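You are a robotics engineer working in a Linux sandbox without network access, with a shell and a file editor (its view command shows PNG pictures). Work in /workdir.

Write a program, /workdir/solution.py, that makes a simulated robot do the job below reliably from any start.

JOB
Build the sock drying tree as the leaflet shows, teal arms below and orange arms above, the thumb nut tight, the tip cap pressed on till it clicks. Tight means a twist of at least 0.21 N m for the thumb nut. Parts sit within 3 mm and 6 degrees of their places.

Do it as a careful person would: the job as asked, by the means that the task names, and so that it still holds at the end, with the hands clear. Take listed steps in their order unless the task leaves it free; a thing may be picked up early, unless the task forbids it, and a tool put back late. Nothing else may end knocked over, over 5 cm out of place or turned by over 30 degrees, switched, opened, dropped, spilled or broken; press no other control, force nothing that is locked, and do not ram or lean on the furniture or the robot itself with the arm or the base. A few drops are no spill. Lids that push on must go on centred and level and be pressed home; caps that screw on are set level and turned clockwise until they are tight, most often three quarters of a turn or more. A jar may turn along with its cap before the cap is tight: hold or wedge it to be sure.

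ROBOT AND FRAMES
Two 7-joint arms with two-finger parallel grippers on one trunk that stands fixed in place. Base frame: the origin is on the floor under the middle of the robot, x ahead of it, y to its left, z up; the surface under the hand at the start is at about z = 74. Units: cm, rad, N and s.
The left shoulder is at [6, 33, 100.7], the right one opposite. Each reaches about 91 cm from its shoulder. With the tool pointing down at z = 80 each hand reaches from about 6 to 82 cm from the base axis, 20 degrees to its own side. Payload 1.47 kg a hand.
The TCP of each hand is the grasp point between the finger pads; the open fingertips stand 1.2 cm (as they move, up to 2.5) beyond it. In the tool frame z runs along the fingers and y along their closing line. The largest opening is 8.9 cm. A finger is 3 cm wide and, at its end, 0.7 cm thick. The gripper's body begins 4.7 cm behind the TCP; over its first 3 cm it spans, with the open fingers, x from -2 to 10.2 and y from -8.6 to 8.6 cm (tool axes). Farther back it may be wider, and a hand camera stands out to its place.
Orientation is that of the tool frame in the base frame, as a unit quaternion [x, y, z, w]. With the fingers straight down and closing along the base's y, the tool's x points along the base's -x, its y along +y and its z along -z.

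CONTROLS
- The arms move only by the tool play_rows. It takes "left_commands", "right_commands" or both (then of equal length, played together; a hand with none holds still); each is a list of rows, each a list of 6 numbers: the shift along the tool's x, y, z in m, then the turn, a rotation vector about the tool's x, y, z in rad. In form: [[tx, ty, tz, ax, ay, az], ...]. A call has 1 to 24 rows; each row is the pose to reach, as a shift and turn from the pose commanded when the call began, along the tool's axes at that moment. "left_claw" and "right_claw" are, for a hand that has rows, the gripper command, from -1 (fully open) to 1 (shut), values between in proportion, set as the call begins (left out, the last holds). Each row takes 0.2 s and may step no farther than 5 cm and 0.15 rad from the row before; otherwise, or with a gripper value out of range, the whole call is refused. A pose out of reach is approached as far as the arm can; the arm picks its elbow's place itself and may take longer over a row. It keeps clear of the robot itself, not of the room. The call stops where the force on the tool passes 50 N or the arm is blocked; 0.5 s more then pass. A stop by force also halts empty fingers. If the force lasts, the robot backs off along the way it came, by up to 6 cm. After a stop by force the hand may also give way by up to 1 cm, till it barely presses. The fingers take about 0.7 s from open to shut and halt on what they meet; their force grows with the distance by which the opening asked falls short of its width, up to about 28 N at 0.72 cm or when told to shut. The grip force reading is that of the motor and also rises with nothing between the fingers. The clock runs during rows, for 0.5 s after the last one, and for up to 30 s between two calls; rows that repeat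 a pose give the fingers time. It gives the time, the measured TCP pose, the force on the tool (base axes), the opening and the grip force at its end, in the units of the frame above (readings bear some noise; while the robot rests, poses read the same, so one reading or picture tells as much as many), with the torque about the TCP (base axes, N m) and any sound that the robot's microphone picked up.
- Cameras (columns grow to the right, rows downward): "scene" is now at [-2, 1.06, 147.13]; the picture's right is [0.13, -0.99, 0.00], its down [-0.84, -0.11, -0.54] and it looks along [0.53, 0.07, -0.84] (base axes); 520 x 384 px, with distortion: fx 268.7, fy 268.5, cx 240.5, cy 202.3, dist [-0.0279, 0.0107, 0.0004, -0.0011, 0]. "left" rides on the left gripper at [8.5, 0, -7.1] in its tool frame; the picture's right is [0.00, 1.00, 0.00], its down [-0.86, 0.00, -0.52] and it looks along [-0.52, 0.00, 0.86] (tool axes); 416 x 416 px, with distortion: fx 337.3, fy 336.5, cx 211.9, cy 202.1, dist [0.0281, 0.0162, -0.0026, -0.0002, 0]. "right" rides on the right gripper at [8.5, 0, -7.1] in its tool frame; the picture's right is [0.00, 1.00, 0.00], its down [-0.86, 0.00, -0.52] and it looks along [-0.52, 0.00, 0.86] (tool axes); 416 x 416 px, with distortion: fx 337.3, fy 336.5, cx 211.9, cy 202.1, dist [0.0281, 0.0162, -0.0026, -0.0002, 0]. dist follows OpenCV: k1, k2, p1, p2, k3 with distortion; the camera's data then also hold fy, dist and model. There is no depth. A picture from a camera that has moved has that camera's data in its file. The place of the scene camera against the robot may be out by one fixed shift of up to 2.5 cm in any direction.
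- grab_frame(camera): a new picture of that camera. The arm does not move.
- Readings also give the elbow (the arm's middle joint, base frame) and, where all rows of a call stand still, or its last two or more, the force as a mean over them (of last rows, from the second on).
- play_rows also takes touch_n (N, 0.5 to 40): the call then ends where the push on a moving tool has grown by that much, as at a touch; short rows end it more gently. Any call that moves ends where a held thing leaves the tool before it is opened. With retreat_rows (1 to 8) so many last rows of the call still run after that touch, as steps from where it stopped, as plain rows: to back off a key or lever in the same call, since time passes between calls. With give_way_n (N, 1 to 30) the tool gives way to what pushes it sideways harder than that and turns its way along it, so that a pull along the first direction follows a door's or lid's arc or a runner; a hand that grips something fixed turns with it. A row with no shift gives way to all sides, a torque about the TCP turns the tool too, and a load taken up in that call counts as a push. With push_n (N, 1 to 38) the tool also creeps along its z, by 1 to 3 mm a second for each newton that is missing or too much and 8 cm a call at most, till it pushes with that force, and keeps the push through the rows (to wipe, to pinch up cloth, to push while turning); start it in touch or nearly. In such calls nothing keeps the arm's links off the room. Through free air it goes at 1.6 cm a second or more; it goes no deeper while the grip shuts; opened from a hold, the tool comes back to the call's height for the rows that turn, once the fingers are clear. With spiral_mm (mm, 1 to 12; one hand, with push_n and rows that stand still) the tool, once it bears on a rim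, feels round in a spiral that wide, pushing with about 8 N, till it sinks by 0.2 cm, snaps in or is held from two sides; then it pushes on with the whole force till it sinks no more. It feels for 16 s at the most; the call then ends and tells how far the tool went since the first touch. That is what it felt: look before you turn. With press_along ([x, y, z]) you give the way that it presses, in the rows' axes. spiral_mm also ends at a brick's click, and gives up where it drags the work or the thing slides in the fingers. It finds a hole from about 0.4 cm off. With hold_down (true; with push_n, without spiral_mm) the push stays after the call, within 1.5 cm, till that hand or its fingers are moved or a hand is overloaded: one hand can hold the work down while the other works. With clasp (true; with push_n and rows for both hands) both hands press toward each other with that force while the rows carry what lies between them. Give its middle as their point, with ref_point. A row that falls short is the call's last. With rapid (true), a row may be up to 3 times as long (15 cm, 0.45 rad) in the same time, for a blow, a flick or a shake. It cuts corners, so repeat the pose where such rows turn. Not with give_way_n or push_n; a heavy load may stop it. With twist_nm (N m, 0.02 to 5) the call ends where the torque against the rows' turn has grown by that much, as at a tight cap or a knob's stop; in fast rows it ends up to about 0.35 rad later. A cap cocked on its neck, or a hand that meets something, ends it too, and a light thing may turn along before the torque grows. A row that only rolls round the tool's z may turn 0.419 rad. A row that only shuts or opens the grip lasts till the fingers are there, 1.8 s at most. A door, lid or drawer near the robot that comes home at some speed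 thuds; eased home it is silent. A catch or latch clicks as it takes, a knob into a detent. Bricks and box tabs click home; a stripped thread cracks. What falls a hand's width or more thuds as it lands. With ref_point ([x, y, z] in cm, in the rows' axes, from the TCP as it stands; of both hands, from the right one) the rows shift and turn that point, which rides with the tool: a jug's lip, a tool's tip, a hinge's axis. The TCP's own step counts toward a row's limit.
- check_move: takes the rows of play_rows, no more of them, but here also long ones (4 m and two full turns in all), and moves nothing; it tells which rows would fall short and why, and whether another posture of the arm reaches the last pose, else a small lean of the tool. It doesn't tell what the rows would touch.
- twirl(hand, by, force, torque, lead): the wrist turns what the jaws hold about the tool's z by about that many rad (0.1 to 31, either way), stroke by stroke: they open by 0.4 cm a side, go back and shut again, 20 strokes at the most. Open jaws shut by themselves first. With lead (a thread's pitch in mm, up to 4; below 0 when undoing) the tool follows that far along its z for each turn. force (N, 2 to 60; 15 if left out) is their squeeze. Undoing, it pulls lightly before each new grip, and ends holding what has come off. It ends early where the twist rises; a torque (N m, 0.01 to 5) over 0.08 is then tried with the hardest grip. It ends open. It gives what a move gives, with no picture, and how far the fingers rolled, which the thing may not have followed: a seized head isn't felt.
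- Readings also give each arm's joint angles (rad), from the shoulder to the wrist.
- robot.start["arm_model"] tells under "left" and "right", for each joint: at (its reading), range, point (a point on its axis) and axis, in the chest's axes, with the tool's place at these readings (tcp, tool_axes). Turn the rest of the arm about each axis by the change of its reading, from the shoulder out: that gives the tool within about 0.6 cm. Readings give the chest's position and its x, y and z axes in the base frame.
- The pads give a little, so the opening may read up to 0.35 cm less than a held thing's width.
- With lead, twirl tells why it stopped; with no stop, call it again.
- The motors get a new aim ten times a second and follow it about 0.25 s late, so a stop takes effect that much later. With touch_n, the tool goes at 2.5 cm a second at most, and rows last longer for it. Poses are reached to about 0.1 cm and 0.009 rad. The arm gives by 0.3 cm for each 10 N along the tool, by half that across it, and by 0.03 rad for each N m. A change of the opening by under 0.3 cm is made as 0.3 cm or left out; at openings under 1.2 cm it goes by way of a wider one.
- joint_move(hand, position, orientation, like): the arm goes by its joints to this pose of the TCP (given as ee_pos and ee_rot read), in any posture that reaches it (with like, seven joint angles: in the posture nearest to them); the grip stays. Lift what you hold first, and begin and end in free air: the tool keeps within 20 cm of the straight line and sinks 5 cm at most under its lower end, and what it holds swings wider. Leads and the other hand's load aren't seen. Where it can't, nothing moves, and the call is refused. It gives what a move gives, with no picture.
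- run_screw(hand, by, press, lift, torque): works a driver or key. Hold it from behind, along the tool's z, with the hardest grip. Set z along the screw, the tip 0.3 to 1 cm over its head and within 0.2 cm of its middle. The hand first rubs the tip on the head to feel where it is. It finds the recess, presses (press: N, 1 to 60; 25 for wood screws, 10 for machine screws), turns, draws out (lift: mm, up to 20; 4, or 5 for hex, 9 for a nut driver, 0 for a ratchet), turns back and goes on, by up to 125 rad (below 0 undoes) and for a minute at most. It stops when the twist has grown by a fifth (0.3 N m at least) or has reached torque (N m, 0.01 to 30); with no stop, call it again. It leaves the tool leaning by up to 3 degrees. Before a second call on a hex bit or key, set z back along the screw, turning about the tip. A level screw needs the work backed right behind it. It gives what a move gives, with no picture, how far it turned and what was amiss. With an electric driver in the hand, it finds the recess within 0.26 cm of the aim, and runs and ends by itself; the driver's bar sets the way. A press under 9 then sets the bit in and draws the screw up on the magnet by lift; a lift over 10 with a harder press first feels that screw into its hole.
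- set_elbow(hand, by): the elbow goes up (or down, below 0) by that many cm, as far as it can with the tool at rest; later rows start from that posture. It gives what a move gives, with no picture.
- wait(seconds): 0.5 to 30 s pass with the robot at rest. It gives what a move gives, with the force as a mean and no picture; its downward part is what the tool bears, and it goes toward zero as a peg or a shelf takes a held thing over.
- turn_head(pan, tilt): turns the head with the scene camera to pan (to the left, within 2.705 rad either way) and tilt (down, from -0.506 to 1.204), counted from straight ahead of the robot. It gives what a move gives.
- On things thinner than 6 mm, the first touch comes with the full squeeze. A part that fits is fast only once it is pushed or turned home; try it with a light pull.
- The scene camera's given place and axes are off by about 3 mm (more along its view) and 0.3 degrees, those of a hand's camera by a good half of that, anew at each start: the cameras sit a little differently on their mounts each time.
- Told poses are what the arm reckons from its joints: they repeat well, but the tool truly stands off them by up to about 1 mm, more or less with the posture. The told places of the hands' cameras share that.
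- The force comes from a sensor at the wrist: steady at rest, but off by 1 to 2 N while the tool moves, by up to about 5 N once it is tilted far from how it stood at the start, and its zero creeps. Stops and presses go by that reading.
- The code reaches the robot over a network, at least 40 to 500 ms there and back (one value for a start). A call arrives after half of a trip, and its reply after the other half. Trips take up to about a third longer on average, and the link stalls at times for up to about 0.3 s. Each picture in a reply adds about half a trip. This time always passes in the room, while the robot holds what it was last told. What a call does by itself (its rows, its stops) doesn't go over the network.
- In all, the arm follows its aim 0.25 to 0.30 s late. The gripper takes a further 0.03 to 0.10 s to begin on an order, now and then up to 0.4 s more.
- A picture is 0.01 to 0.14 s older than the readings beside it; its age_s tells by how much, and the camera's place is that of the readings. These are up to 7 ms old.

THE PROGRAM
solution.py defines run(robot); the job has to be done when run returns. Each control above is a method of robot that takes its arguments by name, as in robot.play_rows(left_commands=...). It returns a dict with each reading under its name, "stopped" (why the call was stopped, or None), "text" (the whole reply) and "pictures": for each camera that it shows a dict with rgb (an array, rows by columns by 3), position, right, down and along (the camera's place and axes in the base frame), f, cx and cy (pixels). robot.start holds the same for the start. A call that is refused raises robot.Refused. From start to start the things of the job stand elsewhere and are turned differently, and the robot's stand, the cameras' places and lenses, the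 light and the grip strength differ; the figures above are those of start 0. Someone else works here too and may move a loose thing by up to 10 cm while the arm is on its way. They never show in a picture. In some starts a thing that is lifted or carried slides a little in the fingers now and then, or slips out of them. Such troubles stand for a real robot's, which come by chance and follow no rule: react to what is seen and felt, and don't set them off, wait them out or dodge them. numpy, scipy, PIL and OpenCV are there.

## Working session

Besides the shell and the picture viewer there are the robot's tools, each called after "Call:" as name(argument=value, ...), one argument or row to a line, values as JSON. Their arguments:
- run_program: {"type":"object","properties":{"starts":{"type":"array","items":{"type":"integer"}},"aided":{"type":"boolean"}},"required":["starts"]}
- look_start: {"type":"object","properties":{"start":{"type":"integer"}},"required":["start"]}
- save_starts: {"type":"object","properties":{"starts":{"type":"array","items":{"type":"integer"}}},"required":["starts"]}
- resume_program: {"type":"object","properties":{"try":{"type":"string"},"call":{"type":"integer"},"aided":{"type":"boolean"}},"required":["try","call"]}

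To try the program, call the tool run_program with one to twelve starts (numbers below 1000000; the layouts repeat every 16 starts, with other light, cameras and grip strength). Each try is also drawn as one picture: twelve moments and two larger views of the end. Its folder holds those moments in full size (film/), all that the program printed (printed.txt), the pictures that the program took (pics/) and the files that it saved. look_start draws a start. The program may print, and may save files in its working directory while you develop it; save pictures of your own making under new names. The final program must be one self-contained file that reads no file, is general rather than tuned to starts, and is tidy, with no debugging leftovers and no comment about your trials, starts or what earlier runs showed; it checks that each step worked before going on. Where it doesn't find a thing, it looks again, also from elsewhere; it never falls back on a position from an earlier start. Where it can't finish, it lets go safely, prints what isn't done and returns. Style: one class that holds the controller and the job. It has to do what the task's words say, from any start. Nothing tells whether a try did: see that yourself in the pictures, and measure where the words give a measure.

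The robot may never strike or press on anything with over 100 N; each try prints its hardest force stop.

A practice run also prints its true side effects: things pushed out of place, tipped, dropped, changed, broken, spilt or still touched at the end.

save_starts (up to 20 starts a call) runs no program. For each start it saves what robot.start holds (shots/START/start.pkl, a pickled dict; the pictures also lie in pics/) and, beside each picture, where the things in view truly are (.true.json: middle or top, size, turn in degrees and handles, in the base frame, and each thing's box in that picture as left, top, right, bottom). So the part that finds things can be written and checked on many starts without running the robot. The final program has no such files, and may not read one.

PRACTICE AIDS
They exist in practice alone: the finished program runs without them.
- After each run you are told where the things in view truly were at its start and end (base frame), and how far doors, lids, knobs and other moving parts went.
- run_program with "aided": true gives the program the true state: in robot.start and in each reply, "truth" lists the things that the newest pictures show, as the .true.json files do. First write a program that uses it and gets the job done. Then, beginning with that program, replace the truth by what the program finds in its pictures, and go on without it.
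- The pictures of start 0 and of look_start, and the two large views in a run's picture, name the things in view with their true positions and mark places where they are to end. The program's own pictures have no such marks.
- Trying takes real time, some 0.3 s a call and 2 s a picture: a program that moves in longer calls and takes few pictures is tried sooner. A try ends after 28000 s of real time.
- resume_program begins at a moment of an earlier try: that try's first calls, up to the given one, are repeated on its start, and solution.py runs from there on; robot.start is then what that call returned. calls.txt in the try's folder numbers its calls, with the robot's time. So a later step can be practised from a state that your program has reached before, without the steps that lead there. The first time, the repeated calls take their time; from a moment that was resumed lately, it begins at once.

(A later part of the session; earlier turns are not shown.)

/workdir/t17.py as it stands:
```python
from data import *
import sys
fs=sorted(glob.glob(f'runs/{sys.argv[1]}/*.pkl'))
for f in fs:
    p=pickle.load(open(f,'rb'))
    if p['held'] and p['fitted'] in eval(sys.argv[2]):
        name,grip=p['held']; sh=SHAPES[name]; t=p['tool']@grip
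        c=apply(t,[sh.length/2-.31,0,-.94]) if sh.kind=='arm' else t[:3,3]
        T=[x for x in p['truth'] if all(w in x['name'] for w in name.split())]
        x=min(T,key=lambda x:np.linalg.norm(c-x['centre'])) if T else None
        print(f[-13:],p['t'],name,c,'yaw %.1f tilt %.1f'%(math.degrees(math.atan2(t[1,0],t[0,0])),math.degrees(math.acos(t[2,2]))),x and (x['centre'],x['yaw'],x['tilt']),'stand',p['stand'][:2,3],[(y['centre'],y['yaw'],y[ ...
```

```bash
cd /workdir && awk '/== 1 /,/== 6/' runs/031_start38/log.txt | grep -v "stand match=0.[7-9]" | cut -c1-150 | head -80; python3 t17.py 031_start38 "[2,3,4,5]" | cut -c1-200
```

```text
== 1 t=189.0 calls=104
 179/41 pick name=teal hub hand=left at=[49.51 40.08 75.87] grasp=[0 0 1.72] tilt=0 cost=1.29
 195/42 grip views=1 match=0.89 count=152 change=[0.04 -0.02 -0.14 -0.29 -0.04 2.91]
 202/42 touch caught=4.15 depth=7.80 first=4.26
 210/42 sink got=[0.02 -0.01 -7.87] force=[0.7 -0.1 0]
 214/42 confirm step=[-0.07 0.04 -0.44 0.19 0.64 -3.09] match=0.94 count=124 filled=0.85
 217/42 stand match=0.57 count=250 shift=[0.11 -0.04 -0.02]
 218/43 confirm step=[0.03 0.08 -0.25 -0.51 0.5 -2.93] match=0.77 count=245 filled=0.85
    teal hub [39.7   3.33 86.34] yaw -2.9 tilt 0.7 | truth ([39.8, 3.2, 86.5], -93.0, 0)
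== 2 t=238.7 calls=131
 230/49 pick name=short spacer hand=right at=[58.2 0.3 75.39] grasp=[-1.81 0 1.99] tilt=75 cost=6.17
   slow travel False 21 [26.38 -8.41 84.07]
 296/72 put down name=short spacer at=[58.26 0.35 75.34]
 324/84 pick name=thumb nut hand=left at=[26.75 8.43 75.85] grasp=[-0.09 0.16 2.42] tilt=15 cost=4.75
 348/85 grip views=1 match=0.94 count=54 change=[-0.08 0.12 -0.22 1.08 0.64 0]
 357/85 put down name=thumb nut at=[29.63 18.32 75.63]
 366/87 pick name=teal arm hand=left at=[40.7 28.35 78.85] grasp=[5 0 1.29] tilt=0 cost=1.83
 381/87 grip views=1 match=0.92 count=61 change=[-0.13 0 -0.15 0 0.91 -0.05]
 385/87 touch caught=1.00 depth=2.00 first=1.23
 388/87 sink got=[-0 -0.04 -1.96] force=[0.7 0.2 0.1]
 393/87 confirm step=[0.16 0.02 -0.06 0.04 9.23 0] match=0.95 count=100 filled=1.00
    teal arm [47.71  3.26 85.48] yaw 0.0 tilt 9.2 | truth ([47.8, 3.2, 85.8], 0.0, 6)
== 3 t=407.7 calls=202
 403/92 pick name=teal arm hand=right at=[36.22 28.33 78.84] grasp=[5 0 1.29] tilt=0 cost=3.22
 423/93 grip views=1 match=0.97 count=62 change=[0.04 -0.02 -0.1 -0 0.38 0.02]
 428/93 touch caught=1.00 depth=2.00 first=1.22
 432/93 sink got=[0.07 -0.03 -1.88] force=[0.3 -0.4 -0.1]
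 437/93 confirm step=[0.07 -0.09 0.07 0.23 7.06 0.09] match=0.99 count=100 filled=1.01
    teal arm [39.79 11.29 85.83] yaw 90.1 tilt 7.1 | truth ([39.8, 11.2, 85.9], 90.0, 7)
== 4 t=456.3 calls=230
 463/102 pick name=teal arm hand=right at=[26.58 33.99 78.77] grasp=[10.5 0 1.29] tilt=0 cost=4.47
 481/102 grip views=1 match=1.00 count=52 change=[0 0.02 -0.16 0 -0.51 -0.08]
 485/102 touch caught=1.00 depth=2.00 first=1.21
 489/102 sink got=[0.1 -0.01 -2.05] force=[0.8 -0.7 -0.1]
 494/102 confirm step=[0.06 0.03 -0.04 0.07 1.85 -0.24] match=1.00 count=74 filled=0.99
    teal arm [39.78 -4.9  86.26] yaw -90.2 tilt 1.8 | truth ([39.8, -4.8, 86.3], -90.0, 3)
== 5 t=521.2 calls=261
 504/105 pick name=teal arm hand=left at=[37.58 37.88 78.2] grasp=[4.23 -0 1.26] tilt=15 cost=2.78
 523/105 grip views=1 match=0.98 count=52 change=[-0.01 -0 -0.09 0.01 0.39 -0.03]
 526/105 touch caught=1.00 depth=2.00 first=1.24
 528/105 sink got=[0.04 0.01 -1.95] force=[0.6 0.3 0.2]
   heard: thud 284
 532/106 confirm step=[0.09 0.08 -0.24 -0.06 9.82 0.34] match=0.52 count=88 filled=0.73
 535/106 stand match=0.56 count=192 shift=[-0.15 0.02 -0.05]
 536/106 confirm step=[0.24 0.08 -0.21 -0.02 -2.37 0.55] match=0.36 count=208 filled=0.39
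 539/107 confirm step=[0.13 0.01 -0.21 -0.11 3.28 1.02] match=0.22 count=322 filled=0.36
 774/145 no plan name=teal arm at=[33.74 3.22 81.08] axis=[-0.3 -0.11 0.95]
 778/148 pick name=teal arm hand=left at=[33.74 3.22 81.08] grasp=[3.23 0 1.26] tilt=15 cost=2.03
 788/149 not there match=0.21 count=92 filled=0.39 seen=3.67
 798/151 pick name=teal arm hand=left at=[32.93 3.22 80.61] grasp=[5.94 0 1.17] tilt=30 cost=3.81
   PLAY failed left 532 short [31.15  2.6  90.78] gap 1.0
 838/152 grip views=1 match=0.76 count=37 change=[0.03 0.03 0.14 0.05 0.94 -0.11]
 838/152 stand match=0.12 count=222 shift=[-0.08 0 -0]
   PLAY failed left 537 short [ 29.04   7.32 110.69] gap 1.0
 860/154 follow match=0.82 step=[-3.02 4.29 -0.15 0.03 0.03 -3.69]
 871/156 grip views=1 match=0.91 count=34 change=[0.14 0.02 -1.81 0.05 -15.82 -0.09]
 880/156 put down name=teal arm at=[41.7 -29.65 78.02]
 900/165 pick name=teal arm hand=left at=[41.15 -29.66 78.37] grasp=[4.23 -0 1.26] tilt=15 cost=5.67
 925/166 grip views=1 match=0.98 count=54 change=[-0.01 0.01 0.03 0.03 0.99 -0.08]
 931/166 touch caught=1.00 depth=2.00 first=1.09
 935/166 sink got=[-0 0.05 -2] force=[0.5 0.7 0.2]
 939/166 confirm step=[0.02 0.03 -0.13 -0.16 5.2 0.37] match=0.90 count=90 filled=1.01
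    teal arm [28.85  7.45 85.82] yaw -179.6 tilt 5.2 | truth ([28.8, 7.5, 86.2], -180.0, 3)
== 6 t=1082.9 calls=583
/039_left.pkl 356.1 thumb nut [29.51 18.37 80.35] yaw 45.0 tilt 0.3 ([29.6, 18.3, 80.3], -163.0, 1) stand [39.67  3.25] [([39.8, 3.2, 86.5], -93.0, 0)]
/043_left.pkl 397.4 teal arm [47.71  3.26 90.54] yaw 0.1 tilt 0.2 ([47.6, 3.2, 90.6], 0.0, 1) stand [39.67  3.25] [([39.8, 3.2, 86.5], -93.0, 0)]
048_right.pkl 445.7 teal arm [39.73 11.29 90.57] yaw 90.1 tilt 0.3 ([39.8, 11.2, 90.5], 90.0, 1) stand [39.72  3.24] [([39.8, 3.2, 86.6], -90.0, 3)]
053_right.pkl 510.9 teal arm [39.71 -4.72 90.4 ] yaw -89.9 tilt 0.4 ([39.7, -4.7, 90.4], -90.0, 0) stand [39.71  3.32] [([39.8, 3.2, 86.6], -90.0, 4)]
/058_left.pkl 555.8 teal arm [31.71  3.19 90.47] yaw 179.9 tilt 0.0 ([31.7, 3.2, 90.6], 0.0, 1) stand [39.78  3.19] [([39.8, 3.2, 86.6], -90.0, 3)]
/128_left.pkl 981.5 teal arm [31.67  3.27 90.6 ] yaw 179.9 tilt 0.2 ([32.4, 3.2, 89.9], 180.0, 22) stand [39.76  3.26] [([38.0, 12.8, 88.8], -92.0, 24)]
/129_left.pkl 990.4 teal arm [ 31.77   6.66 111.39] yaw 20.0 tilt 36.0 ([31.1, 6.4, 112.2], 20.0, 65) stand [39.76  3.26] [([36.8, 7.5, 86.5], -90.0, 1)]
/130_left.pkl 995.3 teal arm [ 37.75  -5.24 111.42] yaw 119.7 tilt 36.1 ([38.2, -5.9, 112.2], 120.0, 65) stand [39.76  3.26] [([36.8, 7.5, 86.5], -90.0, 1)]
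/131_left.pkl 1004.9 teal arm [ 41.55 -29.67  81.37] yaw -180.0 tilt 0.2 ([41.7, -29.6, 82.5], -180.0, 29) stand [36.74  7.55] [([36.8, 7.5, 86.5], -90.0, 1)]
/135_left.pkl 1070.5 teal arm [28.67  7.52 90.48] yaw 180.0 tilt 0.1 ([28.7, 7.5, 90.7], -180.0, 1) stand [36.74  7.55] [([36.8, 7.5, 86.5], -90.0, 1)]
```

```bash
cd /workdir && ls && wc -l src/*.py && cat mk.py && cat dev.py && cat e4.py && cat e7.py
```

```text
ba.py
core.py
crop.py
data.py
dev.py
e1.py
e2.py
e3.py
e4.py
e5.py
e6.py
e7.py
ed.py
geo.py
lg.sh
lib0.py
m2.py
m3.py
meas.py
mk.py
mont.py
o1.txt
o2.txt
pics
proto_base.py
runs
shots
solution.py
src
src_bak1
src_bak2
src_bak3
src_bak4
start0
t1.py
t10.py
t11.py
t12.py
t13.py
t14.py
t15.py
t16.py
t17.py
t18.py
t19.py
t2.py
t20.py
t21.py
t22.py
t23.py
t24.py
t25.py
t26.py
t27.py
t28.py
t29.py
t3.py
t30.py
t31.py
t4.py
t5.py
t6.py
t7.py
t8.py
t9.py
v
vis.py
  387 src/a_geom.py
  355 src/b_vision.py
  305 src/c_motion.py
  138 src/d_setup.py
  340 src/e_job.py
  293 src/f_build.py
    9 src/z_run.py
 1827 total
import sys,glob
src=''.join(open(f).read() for f in sorted(glob.glob('/workdir/src/[a-y]_*.py')))
open('/workdir/core.py','w').write(src)
if len(sys.argv)>1:
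    out=src+'\n'+open('/workdir/dev.py').read()+'\n'+open(sys.argv[1]).read()
else: out=src+open('/workdir/src/z_run.py').read()
open('/workdir/solution.py','w').write(out)
compile(out,'solution.py','exec')
import pickle,time
np.set_printoptions(suppress=True,precision=2,linewidth=220)
T0=time.time()
class Dev(SockTree):
    n=0; truth=[]; SAVE=True
    def look(s,camera,tag=''):
        g=s.robot.grab_frame; box={}
        class R:
            def grab_frame(_,camera): box['r']=g(camera=camera); return box['r']
        rb=s.robot; s.robot=R()
        try: v=SockTree.look(s,camera)
        finally: s.robot=rb
        s.truth=box['r'].get('truth') or []
        if s.SAVE:
            p=dict(box['r']['pictures'][camera]); p.update(fitted=len(s.fitted()),held=s.held.get(camera) and (s.held[camera].name,s.held[camera].grip),stand=s.stand,truth=s.truth,hand=v.hand,white=s.white.get(camera),frame=v.frame,fingers=v.fingers,tool=getattr(v,'tool',None),t=s.reply['t'])
            pickle.dump(p,open(f'{s.n:03d}_{camera}{tag}.pkl','wb'))
        v.n=s.n; s.n+=1
        return v
    def rep(s,h,tag):
        l=s.reply; print(tag,l['t'],l[h+'_ee_pos'],'F',l[h+'_contact_force'],'T',l[h+'_wrist_torque'],'gap',l[h+'_finger_gap'],l[h+'_finger_force'],(l['stopped'] or '')[:110],[x for x in l['text'].split('\n') if not x.startswith(('left_','right_','chest','head','t:','left joints','right joints','stopped'))])
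    def note(s,tag,**k):
        def f(n,v):
            if n in('step','change','error'): v=np.array(v)*[1,1,1,57.3,57.3,57.3]
            if n=='text': return v[v.find('short:'):][:260]
            if isinstance(v,str): return v[20:90] if len(v)>30 else v
            if isinstance(v,(tuple,list,np.ndarray)): return '['+' '.join(f'{float(x):.2f}'.rstrip('0').rstrip('.') for x in v)+']'
            return f'{v:.2f}' if isinstance(v,float) else str(v)
        print(f' {time.time()-T0:.0f}/{time.process_time():.0f}',tag,' '.join(f'{n}={f(n,v)}' for n,v in k.items()))
    def send(s,hand,steps,gap=None,**o):
        ok=SockTree.send(s,hand,steps,gap,**o)
        if not ok and not {'touch_n','push_n','twist_nm'}&set(o): print('   PLAY failed',hand,s.robot.k,(s.reply['stopped'] or 'short')[:150],s.tool(hand)[:3,3],'gap',s.gap(hand))
        for x in s.reply['text'].split('\n'):
            if x.startswith('heard'): print('  ',x,s.robot.k)
        return ok
    def travel(s,hand,goal):
        t=time.process_time(); ok=SockTree.travel(s,hand,goal)
        if time.process_time()-t>3: print('   slow travel',ok,round(time.process_time()-t),goal[:3,3])
        return ok
    def add(s,name):
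        p=SockTree.add(s,name); show(s,p); print(f'== {len(s.fitted())} t={s.reply["t"]} calls={s.robot.k}')
        try: save(s,str(len(s.fitted())))
        except Exception as e: print(e)
        return p
    def tr(s,name):
        for t in s.truth:
            if name in t['name']: print('   truth',t['name'],t['centre'],t['yaw'],t['tilt'])
class Counter:
    def __init__(s,r): s.r=r; s.k=0; s.start=r.start; s.Refused=r.Refused
    def __getattr__(s,name):
        f=getattr(s.r,name)
        def g(**kw):
            s.k+=1; return f(**kw)
        return g
def save(s,tag):
    d={k:v for k,v in s.__dict__.items() if k!='robot'}; d['reply']={k:v for k,v in s.reply.items() if k!='pictures'}
    pickle.dump((s.robot.k,d),open(f'state_{tag}.pk','wb'))
def restore(robot,f):
    s=Dev.__new__(Dev); k,d=pickle.load(open(f,'rb')); s.__dict__.update(d); s.robot=Counter(robot); s.robot.k=k
    for p in s.parts: p.shape=SHAPES[p.name]
    return s
def dstep(a,b): return step_between(a,b)*[1,1,1,57.3,57.3,57.3]
def show(s,p):
    sh=p.shape; c=apply(p.pose,[sh.length/2-.31,0,-.94]) if sh.kind=='arm' else p.pose[:3,3]
    T=[t for t in s.truth if all(w in t['name'] for w in p.name.split())]
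    t=min(T,key=lambda t:np.linalg.norm(c-t['centre'])) if T else None
    print('   ',p.name,c,'yaw %.1f tilt %.1f'%(math.degrees(math.atan2(p.pose[1,0],p.pose[0,0])),math.degrees(math.acos(min(1,abs(p.pose[2,2]))))),'| truth',t and (t['centre'],t['yaw'],t['tilt']))
def tree(s):
    for t in s.truth:
        if abs(t['centre'][0]-s.stand[0,3])<12 and abs(t['centre'][1]-s.stand[1,3])<12 and t['centre'][2]>80: print('  ',t['name'],np.array(t['centre'])-s.stand[:3,3]*[1,1,0],t['yaw'],t['tilt'])
import traceback,sys,io
def run(robot):
    log=open('log.txt','w',buffering=1); out=sys.stdout; sys.stdout=log
    s=Dev(Counter(robot)); err=''
    try: s.build()
    except Exception: err=traceback.format_exc(); print(err)
    try:
        s.follow_stand('left' if s.aim['left'][1,3]<40 else 'right'); tree(s)
    except Exception: print(traceback.format_exc())
    sys.stdout=out; s.finish(); print(err[-300:],f'real {time.time()-T0:.0f} cpu {time.process_time():.0f} twist {s.twist_borne:.2f}')
import traceback,sys,io
class Dev2(Dev):
    def st(s,tag,hand):
        T=s.robot.grab_frame(camera='scene').get('truth') or []; S=s.stand[:3,3]; cur={}
        for t in T:
            c=np.array(t['centre'])-S*[1,1,0]; n=t['name']
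            if abs(c[0])<10 and abs(c[1])<10 and c[2]>80:
                if 'orange clip' in n: cur['o'+str(int(round(np.degrees(np.arctan2(c[1],c[0]))/45))%8)]=f"{(t['yaw']+22.5)%45-22.5:.0f}/{t['tilt']}"
                elif 'hub' in n: cur[n[0]+'H']=f"{(t['yaw']+45)%90-45:.0f}/{min(t['tilt'],180-t['tilt'])}"
                elif 'foot' in n or 'long' in n: cur[n[:4]]=f"{t['yaw']:.0f}"
                elif 'nut' in n or 'disc' in n and c[2]>95: cur[n[:2]]=f"{t['yaw']:.0f}/{t['tilt']}@{c[2]:.1f}"
        print('ST',tag,f'tw={s.twist(hand):.2f}',s.force(hand),' '.join(f'{k}:{v}' for k,v in sorted(cur.items())))
    def strokes(s,hand,seat,limit):
        width=3.0
        for k in range(14):
            s.roll(hand, s.wrist_room(hand)[0]); s.set_gap(hand, 0); q=s.joints(hand)[6]
            left = max(0, s.aim[hand][2, 3] - (seat[2, 3] + fingertip(width) - 0.35))
            s.roll(hand, s.wrist_room(hand)[1], min(THREAD_PITCH, left), twist_nm=limit)
            snug = s.reply["stopped"] and left < 0.3
            s.st(f'stroke {abs(s.joints(hand)[6]-q):.2f} left {left:.2f}',hand)
            s.set_gap(hand, width + 1.2)
            if snug: break
    def slow(s,hand,step,goal):
        s.roll(hand, s.wrist_room(hand)[0]+1); zero=s.twist(hand); s.set_gap(hand,0); s.st('gripped',hand)
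        for k in range(40):
            s.roll(hand,step); s.st(f'slow {step*(k+1):.2f}',hand)
            if s.twist(hand)-zero>goal: break
        s.set_gap(hand,4.2); s.st('open',hand)
    def loosen(s,hand):
        for k in range(2):
            s.roll(hand, s.wrist_room(hand)[1]-1)
            if k==0:
                s.reply=s.robot.twirl(hand=hand,by=-1.0,force=40,torque=0.6,lead=-1.25); s.aim[hand]=s.tool(hand)
            s.set_gap(hand,0); s.roll(hand,max(-3.5,s.wrist_room(hand)[0]),THREAD_PITCH); s.set_gap(hand,4.2)
        s.st('loose',hand)
    def redo(s,hand,seat,up,lead):
        s.back_off(hand); z=seat[2,3]
        s.straighten([p for p in s.parts if p.name=='orange arm'],lead); s.park(OTHER[hand]); s.st('straight',hand)
        s.set_gap(hand,4.2); s.trim(hand, s.hover(hand, np.array([*s.stand[:2,3],z]) + Z * (up + fingertip(3.0) - 0.35)))
    def screw_down(s,hand,seat):
        width=3.0; s.set_gap(hand, width + 1.2); s.st('placed',hand)
        s.trim(hand, s.hover(hand, seat[:3, 3] + Z * (THREAD_LENGTH + fingertip(width) - 0.35)))
        print('A slow'); s.strokes(hand,seat,0.1); s.slow(hand,0.1,0.26)
        print('B twirl'); s.loosen(hand); s.redo(hand,seat,0.15,1.3); s.strokes(hand,seat,0.1)
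        s.roll(hand, s.wrist_room(hand)[0] + 1.5)
        s.reply = s.robot.twirl(hand=hand, by=0.9, force=20, torque=0.26, lead=1.25); s.aim[hand]=s.tool(hand); print(s.reply['text'][-330:]); s.st('twirled',hand)
        s.try_twist(hand); s.set_gap(hand,4.2); s.st('tried',hand)
        print('C snug nip fast'); s.loosen(hand); s.redo(hand,seat,0.15,1.3); s.strokes(hand,seat,0.1)
        s.redo(hand,seat,0,0.5)
        s.roll(hand, s.wrist_room(hand)[0]+1); s.set_gap(hand,0); q=s.joints(hand)[6]
        s.send(hand,[[0,0,0,0,0,0.08*k] for k in range(1,22)],twist_nm=0.25); s.st(f'own {abs(s.joints(hand)[6]-q):.2f} {bool(s.reply["stopped"])}',hand)
        s.set_gap(hand,4.2); s.st('open',hand); s.twist_borne=s.try_twist(hand); s.set_gap(hand,4.2); s.st('tried',hand)
        s.back_off(hand)
def run(robot):
    log=open('log.txt','w',buffering=1); out=sys.stdout; sys.stdout=log
    s=Dev2(Counter(robot)); err=''
    try: s.build()
    except Exception: err=traceback.format_exc(); print(err)
    try:
        s.follow_stand('left' if s.aim['left'][1,3]<40 else 'right'); tree(s)
    except Exception: print(traceback.format_exc())
    sys.stdout=out; s.finish(); print(err[-300:],f'real {time.time()-T0:.0f} cpu {time.process_time():.0f} twist {s.twist_borne:.2f}')
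```

```bash
cd /workdir && cat src/a_geom.py
```

```text
"""Builds the sock drying tree with two arms.

Lengths are in cm and poses are 4 x 4 matrices in the base frame. The parts are
found by their colours, measured by fitting their edges in the hand cameras'
pictures, and carried along paths that are checked against a model of the table.
"""
import functools
import itertools
import math
from types import SimpleNamespace as Record

import cv2
import numpy as np
from scipy.spatial.transform import Rotation

X, Y, Z = np.eye(3)
DOWN = np.diag([-1.0, 1.0, -1.0])
SIDE = {"left": 1, "right": -1}
OTHER = {"left": "right", "right": "left"}
TABLE_TOP, BOARD_TOP = 74.0, 75.2
WIDEST = 8.89


# ---------------------------------------------------------------- geometry

def unit(v):
    v = np.asarray(v, float)
    return v / (np.linalg.norm(v, axis=-1, keepdims=True) + 1e-12)


def turn(axis, degrees):
    return cv2.Rodrigues(np.asarray(axis, float) * math.radians(degrees))[0]


def pose(position=(0, 0, 0), rotation=None):
    t = np.eye(4)
    t[:3, 3] = position
    if rotation is not None:
        t[:3, :3] = rotation
    return t


def spin(axis, degrees):
    return pose(rotation=turn(axis, degrees))


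def heading_of(t):
    return math.degrees(math.atan2(t[1, 0], t[0, 0]))


def inverse(t):
    return pose(-t[:3, :3].T @ t[:3, 3], t[:3, :3].T)


def apply(t, points):
    return np.asarray(points) @ t[:3, :3].T + t[:3, 3]


def step_pose(step):
    """The pose that a shift and a rotation vector stand for."""
    return pose(step[:3], cv2.Rodrigues(np.asarray(step[3:], float))[0])


def step_between(a, b):
    """The shift and rotation vector that lead from pose a to pose b, in a's axes."""
    d = inverse(a) @ b
    return np.concatenate([d[:3, 3], Rotation.from_matrix(d[:3, :3]).as_rotvec()])


def as_rows(steps):
    """The steps in metres, with turns that go on smoothly past half a turn."""
    rows = np.array(steps, float) / [100, 100, 100, 1, 1, 1]
    for before, row in zip(rows[:, 3:], rows[1:, 3:]):
        if np.linalg.norm(row - before) > math.pi:
            row -= 2 * math.pi * unit(row)
    return rows.tolist()


def apart(a, b):
    """The distance and the angle in degrees between two poses."""
    step = step_between(a, b)
    return np.linalg.norm(step[:3]), math.degrees(np.linalg.norm(step[3:]))


def straight(a, b, pace):
    """Poses on the straight way from a to b, at most pace apart."""
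    step = step_between(a, b)
    count = max(1, math.ceil(max(np.linalg.norm(step[:3]) / pace, np.linalg.norm(step[3:]) / 0.13)))
    return [a @ step_pose(step * k / count) for k in range(1, count + 1)]


def block(low, high):
    return Record(round=False, frame=pose(np.add(low, high) / 2), half=np.subtract(high, low) / 2)


def drum(radius, bottom, top):
    return Record(round=True, frame=pose(Z * (bottom + top) / 2), half=np.array([radius, radius, (top - bottom) / 2]))


def placed(solids, t):
    return [Record(round=s.round, frame=t @ s.frame, half=s.half) for s in solids]


def rod(a, b, radius):
    """A drum from point a to point b."""
    axis = unit(b - a)
    side = unit(np.cross(axis, X if abs(axis[0]) < 0.9 else Y))
    return placed([drum(radius, 0, np.linalg.norm(b - a))], pose(a, np.array([side, np.cross(axis, side), axis]).T))[0]


def balls_in(low, high, radius):
    """Balls (x, y, z, radius) that fill a box."""
    spans = [np.linspace(a + radius, b - radius, 1 + math.ceil(max(0, b - a - 2 * radius - 1e-6) / (1.3 * radius)))
             for a, b in zip(low, high)]
    return np.array([[*centre, radius] for centre in itertools.product(*spans)])


def moved(balls, t):
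    return np.hstack([apply(t, balls[:, :3]), balls[:, 3:]])


def stack(solids):
    return Record(frames=np.array([s.frame for s in solids]), half=np.array([s.half for s in solids]),
                  round=np.array([s.round for s in solids]))


def clearance(balls, world):
    """The least gap between the balls and a stack of solids, or 5 if it is more."""
    centres, reach = world.frames[:, :3, 3], np.einsum("mij,mj->mi", np.abs(world.frames[:, :3, :3]), world.half) + 5
    low, high = (balls[:, :3] - balls[:, 3:]).min(0), (balls[:, :3] + balls[:, 3:]).max(0)
    near = ((centres + reach > low) & (centres - reach < high)).all(1)
    q = np.abs((balls[:, :3] - centres[near, None]) @ world.frames[near, :3, :3])
    drums = world.round[near]
    q[drums, :, 0] = np.hypot(q[drums, :, 0], q[drums, :, 1])
    q[drums, :, 1] = 0
    q -= world.half[near, None]
    gaps = np.linalg.norm(np.maximum(q, 0), axis=2) + np.minimum(q.max(2), 0) - balls[:, 3]
    return gaps.min(initial=5.0)


def hidden(points, eye, solids):
    """Tells for each point whether a solid stands between it and the eye."""
    out = np.zeros(len(points), bool)
    for s in solids:
        back = inverse(s.frame)
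        p = apply(back, points)
        d = apply(back, eye) - p + 1e-9
        first, second = (-s.half - p) / d, (s.half - p) / d
        near, far = np.minimum(first, second), np.maximum(first, second)
        if s.round:
            a, b = (d[:, :2] ** 2).sum(1), (p[:, :2] * d[:, :2]).sum(1)
            root = np.sqrt(np.maximum(b * b - a * ((p[:, :2] ** 2).sum(1) - s.half[0] ** 2), 0))
            near[:, :2], far[:, :2] = ((-b - root) / a)[:, None], ((-b + root) / a)[:, None]
        out |= np.maximum(near.max(1), 0) < np.minimum(far.min(1), 1) - 1e-4
    return out


# ------------------------------------------------------------------ shapes
# An edge is a row of: point, tangent, the normals of its two faces, bevel.
# A profile is a row of: radius, height and the normal's two parts, on a turned surface.

def segment(p, q, a, b, bevel=0.0):
    p, q = np.asarray(p, float), np.asarray(q, float)
    count = max(8 if bevel else 4, round(np.linalg.norm(q - p) / 0.3))
    s = (np.arange(count)[:, None] + 0.9) / (count + 0.8)
    return np.hstack([p + s * (q - p), np.tile([*unit(q - p), *a, *b, bevel], (count, 1))])


def ring(radius, z, up, side=1):
    count = max(24, round(radius * 18))
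    out = np.array([[math.cos(a), math.sin(a), 0] for a in np.arange(count) * 2 * math.pi / count])
    return np.hstack([out * radius + Z * z, np.cross(Z, out), np.tile(Z * up, (count, 1)), out * side, np.zeros((count, 1))])


def box_edges(low, high, bevel=0.0, skip=None):
    """The edges of a box, without those of the face skip = (axis, sign)."""
    ends = {-1: np.add(low, bevel), 1: np.subtract(high, bevel)}
    rows = []
    for (i, j, k), sj, sk in itertools.product(((0, 1, 2), (1, 0, 2), (2, 0, 1)), (-1, 1), (-1, 1)):
        if skip not in ((j, sj), (k, sk)):
            p = ends[-1].copy()
            p[j], p[k] = ends[sj][j], ends[sk][k]
            q = p.copy()
            q[i] = ends[1][i]
            rows.append(segment(p, q, np.eye(3)[k] * sk, np.eye(3)[j] * sj, bevel))
    return np.vstack(rows)


def square_rim(centre, width, degrees, up):
    rows = []
    for k in range(4):
        out, along = turn(Z, degrees + 90 * k)[:, :2].T * width / 2
        rows.append(segment(centre + out - along, centre + out + along, Z * up, -unit(out)))
    return np.vstack(rows)


def wall(radius, bottom, top):
    return np.array([[radius, z, 1, 0] for z in np.linspace(bottom, top, 4 + round((top - bottom) * 3))[1:-1]])


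def turned_shape(kind, colour, radius, height, edges, profile=None):
    h = height / 2
    r = min(radius, h, 0.7)
    balls = balls_in([-radius, -radius, -h], [radius, radius, h], r)
    balls[:, :2] *= np.minimum(1, (radius - r) / (np.hypot(balls[:, 0], balls[:, 1]) + 1e-9))[:, None]
    return Record(kind=kind, colour=colour, width=2 * radius, height=height, edges=np.vstack(edges), balls=balls,
                  profile=wall(radius, -h, h) if profile is None else profile, solids=[drum(radius, -h, h)])


def tube_shape(kind, colour, radius, bore, height):
    edges = [ring(r, up * height / 2, up, side) for r, side in ((radius, 1), (bore, -1)) for up in (1, -1)]
    return turned_shape(kind, colour, radius, height, edges)


def hub_shape(colour, socket_turn):
    edges = []
    for up in (1, -1):
        edges += [ring(2.9, up * 0.8, up), square_rim(Z * up * 0.8, 1.27, 0, up)]
        edges += [square_rim(turn(Z, socket_turn + 90 * k) @ [2.0, 0, up * 0.8], 0.85, socket_turn, up) for k in range(4)]
    shape = turned_shape("hub", colour, 2.9, 1.6, edges)
    shape.sockets = [spin(Z, socket_turn + 90 * k) @ pose([2.0, 0, 0.8]) for k in range(4)]
    return shape


def cap_shape():
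    dome = [[math.cos(a), 0.4 + 0.65 * math.sin(a), 0.65 * math.cos(a), math.sin(a)] for a in np.radians(np.arange(4, 90, 6))]
    edges = [ring(1.0, -1.05, -1), ring(0.42, -1.05, -1, -1)]
    return turned_shape("cap", "yellow", 1.0, 2.1, edges, np.vstack([wall(1.0, -1.05, 0.4), dome]))


def arm_shape(colour, length, clips):
    """An arm: the origin is where the peg meets the bar, x runs along the bar and z is up."""
    bar, peg = ([-0.38, -0.5, 0], [length - 0.38, 0.5, 0.81]), ([-0.38, -0.38, -1.4], [0.38, 0.38, 0])
    prongs = [([x - 0.55, -0.3, -2.7], [x + 0.55, 0.3, 0]) for x in clips]
    return Record(kind="arm", colour=colour, width=1.0, length=length, clips=clips, profile=np.zeros((0, 4)),
                  edges=np.vstack([box_edges(*bar, 0.1), box_edges(*peg, skip=(2, 1))]),
                  solids=[block(np.add(bar[0], 0.04), np.subtract(bar[1], 0.04))] + [block(*b) for b in [peg] + prongs],
                  balls=np.vstack([balls_in(*bar, 0.4), balls_in(*peg, 0.38)] + [balls_in(*b, 0.3) for b in prongs]))


def stand_shape():
    """The foot with its pole: the origin is on the board, under the pole."""
    pole = [-0.59, -0.59, 2.95], [0.59, 0.59, SHOULDER]
    rim = [s for a in range(0, 360, 18) for s in placed([block([8.0, -1.33, 0], [8.4, 1.33, 2.2])], spin(Z, a))]
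    return Record(kind="stand", profile=wall(0.38, SHOULDER, POLE_TOP - 0.3),
                  edges=np.vstack([ring(8.42, 2.25, 1), ring(8.03, 2.25, 1, -1), box_edges(*pole, skip=(2, -1)), ring(0.29, POLE_TOP, 1)]),
                  solids=[drum(8.4, 0, TRAY_FLOOR), *rim, drum(1.77, 0, 2.95), block(*pole), drum(0.3, SHOULDER, POLE_TOP - 0.05)])


def leaflet_shape():
    """The leaflet on its easel: the origin is the middle of its lower edge."""
    lean = spin(Y, 30)
    corners, front = apply(lean, [[0, -21, 0], [0, 21, 0], [0, 21, 30], [0, -21, 30]]), -lean[:3, 0]
    sides = [segment(p, q, front, unit(0.05 * unit((p + q) / 2 - corners.mean(0)) - front)) for p, q in zip(corners, np.roll(corners, 1, 0))]
    return Record(edges=np.vstack(sides)[::3], profile=np.zeros((0, 4)), lean=lean,
                  solids=placed([block([0.1, -20.9, 0.1], [0.6, 20.9, 29.9])], lean) + [block([0.2, -21.5, -0.5], [14, 21.5, -0.1])])


def board_solids():
    """The table and the work board with its racks, from the middle of the foot."""
    solids = [block([-80, -120, -10], [80, 120, TABLE_TOP - BOARD_TOP]), block([-16, -39, -5], [14, 39, 0])]
    solids += [block([-14.5, y - 0.3, 0], [3, y + 0.3, 3.25]) for y in (30.85, 20.6, -20.6, -27.85)]
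    for side in (1, -1):
        solids += placed([drum(0.7, 0, 1.5)], pose([9.5, side * 17, 0])) + placed([drum(1.9, 0, 0.8)], pose([9.45, side * 24.5, 0]))
    return solids


TRAY_FLOOR, SHOULDER, POLE_TOP = 1.0, 21.5, 24.35
# The walls to the right of the table and behind it, from the middle of the foot, with room to spare.
WALLS = [block([-120, -100, -75], [90, -64, 120]), block([54, -100, -75], [90, 120, 120])]
STAND, LEAFLET = stand_shape(), leaflet_shape()
SHAPES = {
    "long spacer": tube_shape("spacer", "white", 1.4, 0.9, 7.5),
    "short spacer": tube_shape("spacer", "white", 1.4, 0.9, 5.0),
    "teal hub": hub_shape("teal", 0),
    "orange hub": hub_shape("orange", 45),
    "teal arm": arm_shape("teal", 12.75, (4.0, 7.3, 10.6)),
    "orange arm": arm_shape("orange", 9.75, (4.0, 7.6)),
    "lock disc": tube_shape("disc", "grey", 2.8, 0.9, 0.6),
    "thumb nut": tube_shape("nut", "black", 1.5, 0.425, 1.4),
    "tip cap": cap_shape(),
}
STEPS = ["long spacer", "teal hub", *["teal arm"] * 4, "lock disc", "short spacer",
         "orange hub", *["orange arm"] * 4, "lock disc", "thumb nut", "tip cap"]
LEVELS = [2.95, 10.45, *[12.1] * 4, 13.0, 13.6, 18.6, *[20.2] * 4, 21.15, 21.7, 23.45]
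THREAD_LENGTH, THREAD_PITCH = 0.7, 0.125
TIGHT = 0.21
NUT_DRAG = 1.3  # degrees by which the tightening nut takes the upper arms along

# Spots to look at, from the middle of the foot: x, y, and the heading and slant of the view.
INNER_SPOTS = [(4, 3, 130, 35), (-8, 5, 40, 30)]
OUTER_SPOTS = [(9, 14, 180, 14), (7, 35, 180, 14), (-3, 33, 135, 14), (-7, 27, 60, 14)]


# ----------------------------------------------------------------- gripper

def fingertip(gap):
    """How far the fingertips stand beyond the TCP at this opening."""
    return math.sqrt(5.5 ** 2 - (gap / 2 - 0.9) ** 2) - 3.0


def finger_boxes(gap):
    """The lower and upper corners of the boxes that the fingers fill, in the tool frame."""
    tip, boxes = fingertip(gap), []
    for half_width, thickness, start, end in ((1.5, 0.7, 1.2, 0), (1.5, 1.5, 4.5, 1), (1.3, 2.8, 6.5, 4), (1.3, 4.2, 9.5, 5.5)):
        for a, b in ((gap / 2, gap / 2 + thickness), (-gap / 2 - thickness, -gap / 2)):
            boxes.append(([-half_width, a, tip - start], [half_width, b, tip - end]))
    return boxes


# The gripper's body and camera: boxes in the tool frame, each with the radius of its corners.
BODY = [([-2.3, -4.8, -7], [2.3, 4.8, -4.7], 1.0), ([-3.2, -5, -10], [3.2, 5, -6.2], 1.5), ([-3.9, -5, -17], [3.9, 5, -9], 2.5),
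        ([-5.7, -2.5, -12], [-2, 2.5, -8.2], 1.0), ([6.8, -2, -10], [10.6, 2, -5.8], 1.0), ([3, -1.5, -13], [9.5, 1.5, -8.5], 1.5)]
BODY_BALLS = np.vstack([balls_in(*box) for box in BODY])


def hand_solids(gap):
    """The gripper with its camera and the wrist as solids in the tool frame."""
    return [block(*box[:2]) for box in finger_boxes(gap) + BODY] + [drum(6, -33, -17)]


@functools.lru_cache(maxsize=64)
def hand_balls(gap):
    """The gripper with its camera as balls in the tool frame."""
    corners = [[x, y * side, fingertip(gap), 0] for x in (-1.5, 1.5) for y in (gap / 2, gap / 2 + 0.6) for side in (1, -1)]
    fingers = [balls_in(low, high, min(high[1] - low[1], 2.6) / 2) for low, high in finger_boxes(gap)]
    return np.vstack([corners, *fingers, BODY_BALLS])


def strain(posture):
    """A cost that grows as the wrist nears the end of its roll and as the arm stretches."""
    return 0.1 * abs(posture[6]) + 3 * max(0, abs(posture[6]) - 2.4) + 0.5 * max(0, 1.2 - posture[3])


def handy(hand, heading):
    """The heading or its opposite, whichever the hand looks from more easily."""
    return heading if math.cos(math.radians(heading - SIDE[hand] * 60)) > 0 else heading + 180


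def staleness(part, hand, tool):
    """A cost that grows with each earlier try at the part by this hand, the more so the more alike it was."""
    differences = [apart(tool, tried) for used, tried in part.misses if used == hand]
    return sum(0.3 + 0.5 * (distance < 0.6) + 0.6 * (angle < 25) for distance, angle in differences)


def grasps(shape):
    """Ways to hold the shape: the tool's pose in the shape's frame, the width and a cost.

    A rough grasp is good enough to move the thing, but not to fit it.
    """
    ways = []

    def add(spot, rotation, width, aside, depth, cost, rough=False):
        tool = pose(spot, rotation) @ pose([-aside, 0, depth - fingertip(width)])
        ways.append(Record(tool=tool, pinch=pose(spot, rotation), width=width, cost=cost, rough=rough))

    def add_rough(spot, rotation, lean, width, cost):
        """For things that lie flat: the fingers' lowest corners reach just below the spot."""
        sine, cosine = math.sin(math.radians(lean)), math.cos(math.radians(lean))
        for drop in (0.7, 0.38, 0.18):
            for aside in [drop * sine - 1.5 * np.sign(lean)] if lean else [0, 1, -1]:
                add(spot, rotation, width, aside, drop * cosine, cost + abs(lean) / 60 + 0.3 * abs(aside) + 0.3 / drop, rough=True)

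    if shape.kind == "arm":
        end = shape.length - 0.38
        for heading, lean in itertools.product((0, 180), range(-75, 76, 15)):
            rotation = turn(Z, heading) @ turn(Y, lean) @ DOWN
            for x, depth in itertools.product(np.arange(-1, end + 1, 0.5), (1.6, 1.0, 0.6)):
                cost = 0.25 * max(x, 6 - x) + abs(lean) / 60 + 0.8 / depth
                add([x, 0, 0.4], rotation, 1.0, 0, depth, cost, rough=not 3 <= x < end - 1 or abs(lean) > 45)
            for x in np.arange(end - 1, 0, -1.5):
                add_rough([x, 0, 0.3], turn(X, 180) @ rotation, lean, 1.0, 0.25 * (end - x))
            for side in (turn(X, 90), turn(X, -90)):
                add_rough([0, 0, -0.3], side @ rotation, lean, 2.2, 2.5)
                add_rough([end - 0.5, 0, 0.4], side @ rotation, lean, 0.8, 3.0)
                for x in shape.clips:
                    add_rough([x, 0, -0.95], side @ rotation, lean, 3.5, 0.25 * (end - x))
                    add_rough([x, 0, -1.6], side @ turn(Z, 90) @ rotation, lean, 1.1, 4 + 0.25 * (end - x))
        return ways
    spots = {"spacer": (shape.height / 2 - 1.0, 0), "cap": (-0.2,)}.get(shape.kind, (0,))
    for (k, z), heading, lean in itertools.product(enumerate(spots), range(0, 360, 15), range(-90, 91, 15)):
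        rotation = turn(Z, heading) @ turn(Y, lean) @ DOWN
        for depth, aside in itertools.product((1.2, 0.9, 0.6, 0.4, 0.18), (0, -0.8 * np.sign(lean)) if 0 < abs(lean) < 90 else (0,)):
            add(Z * z, rotation, shape.width, aside, depth, abs(lean) / 30 + 0.6 / depth + 0.3 * k + 0.3 * abs(aside))
        if 0 < abs(lean) < 90:
            add_rough(Z * z, rotation, lean, shape.width, 3)
    return ways
```

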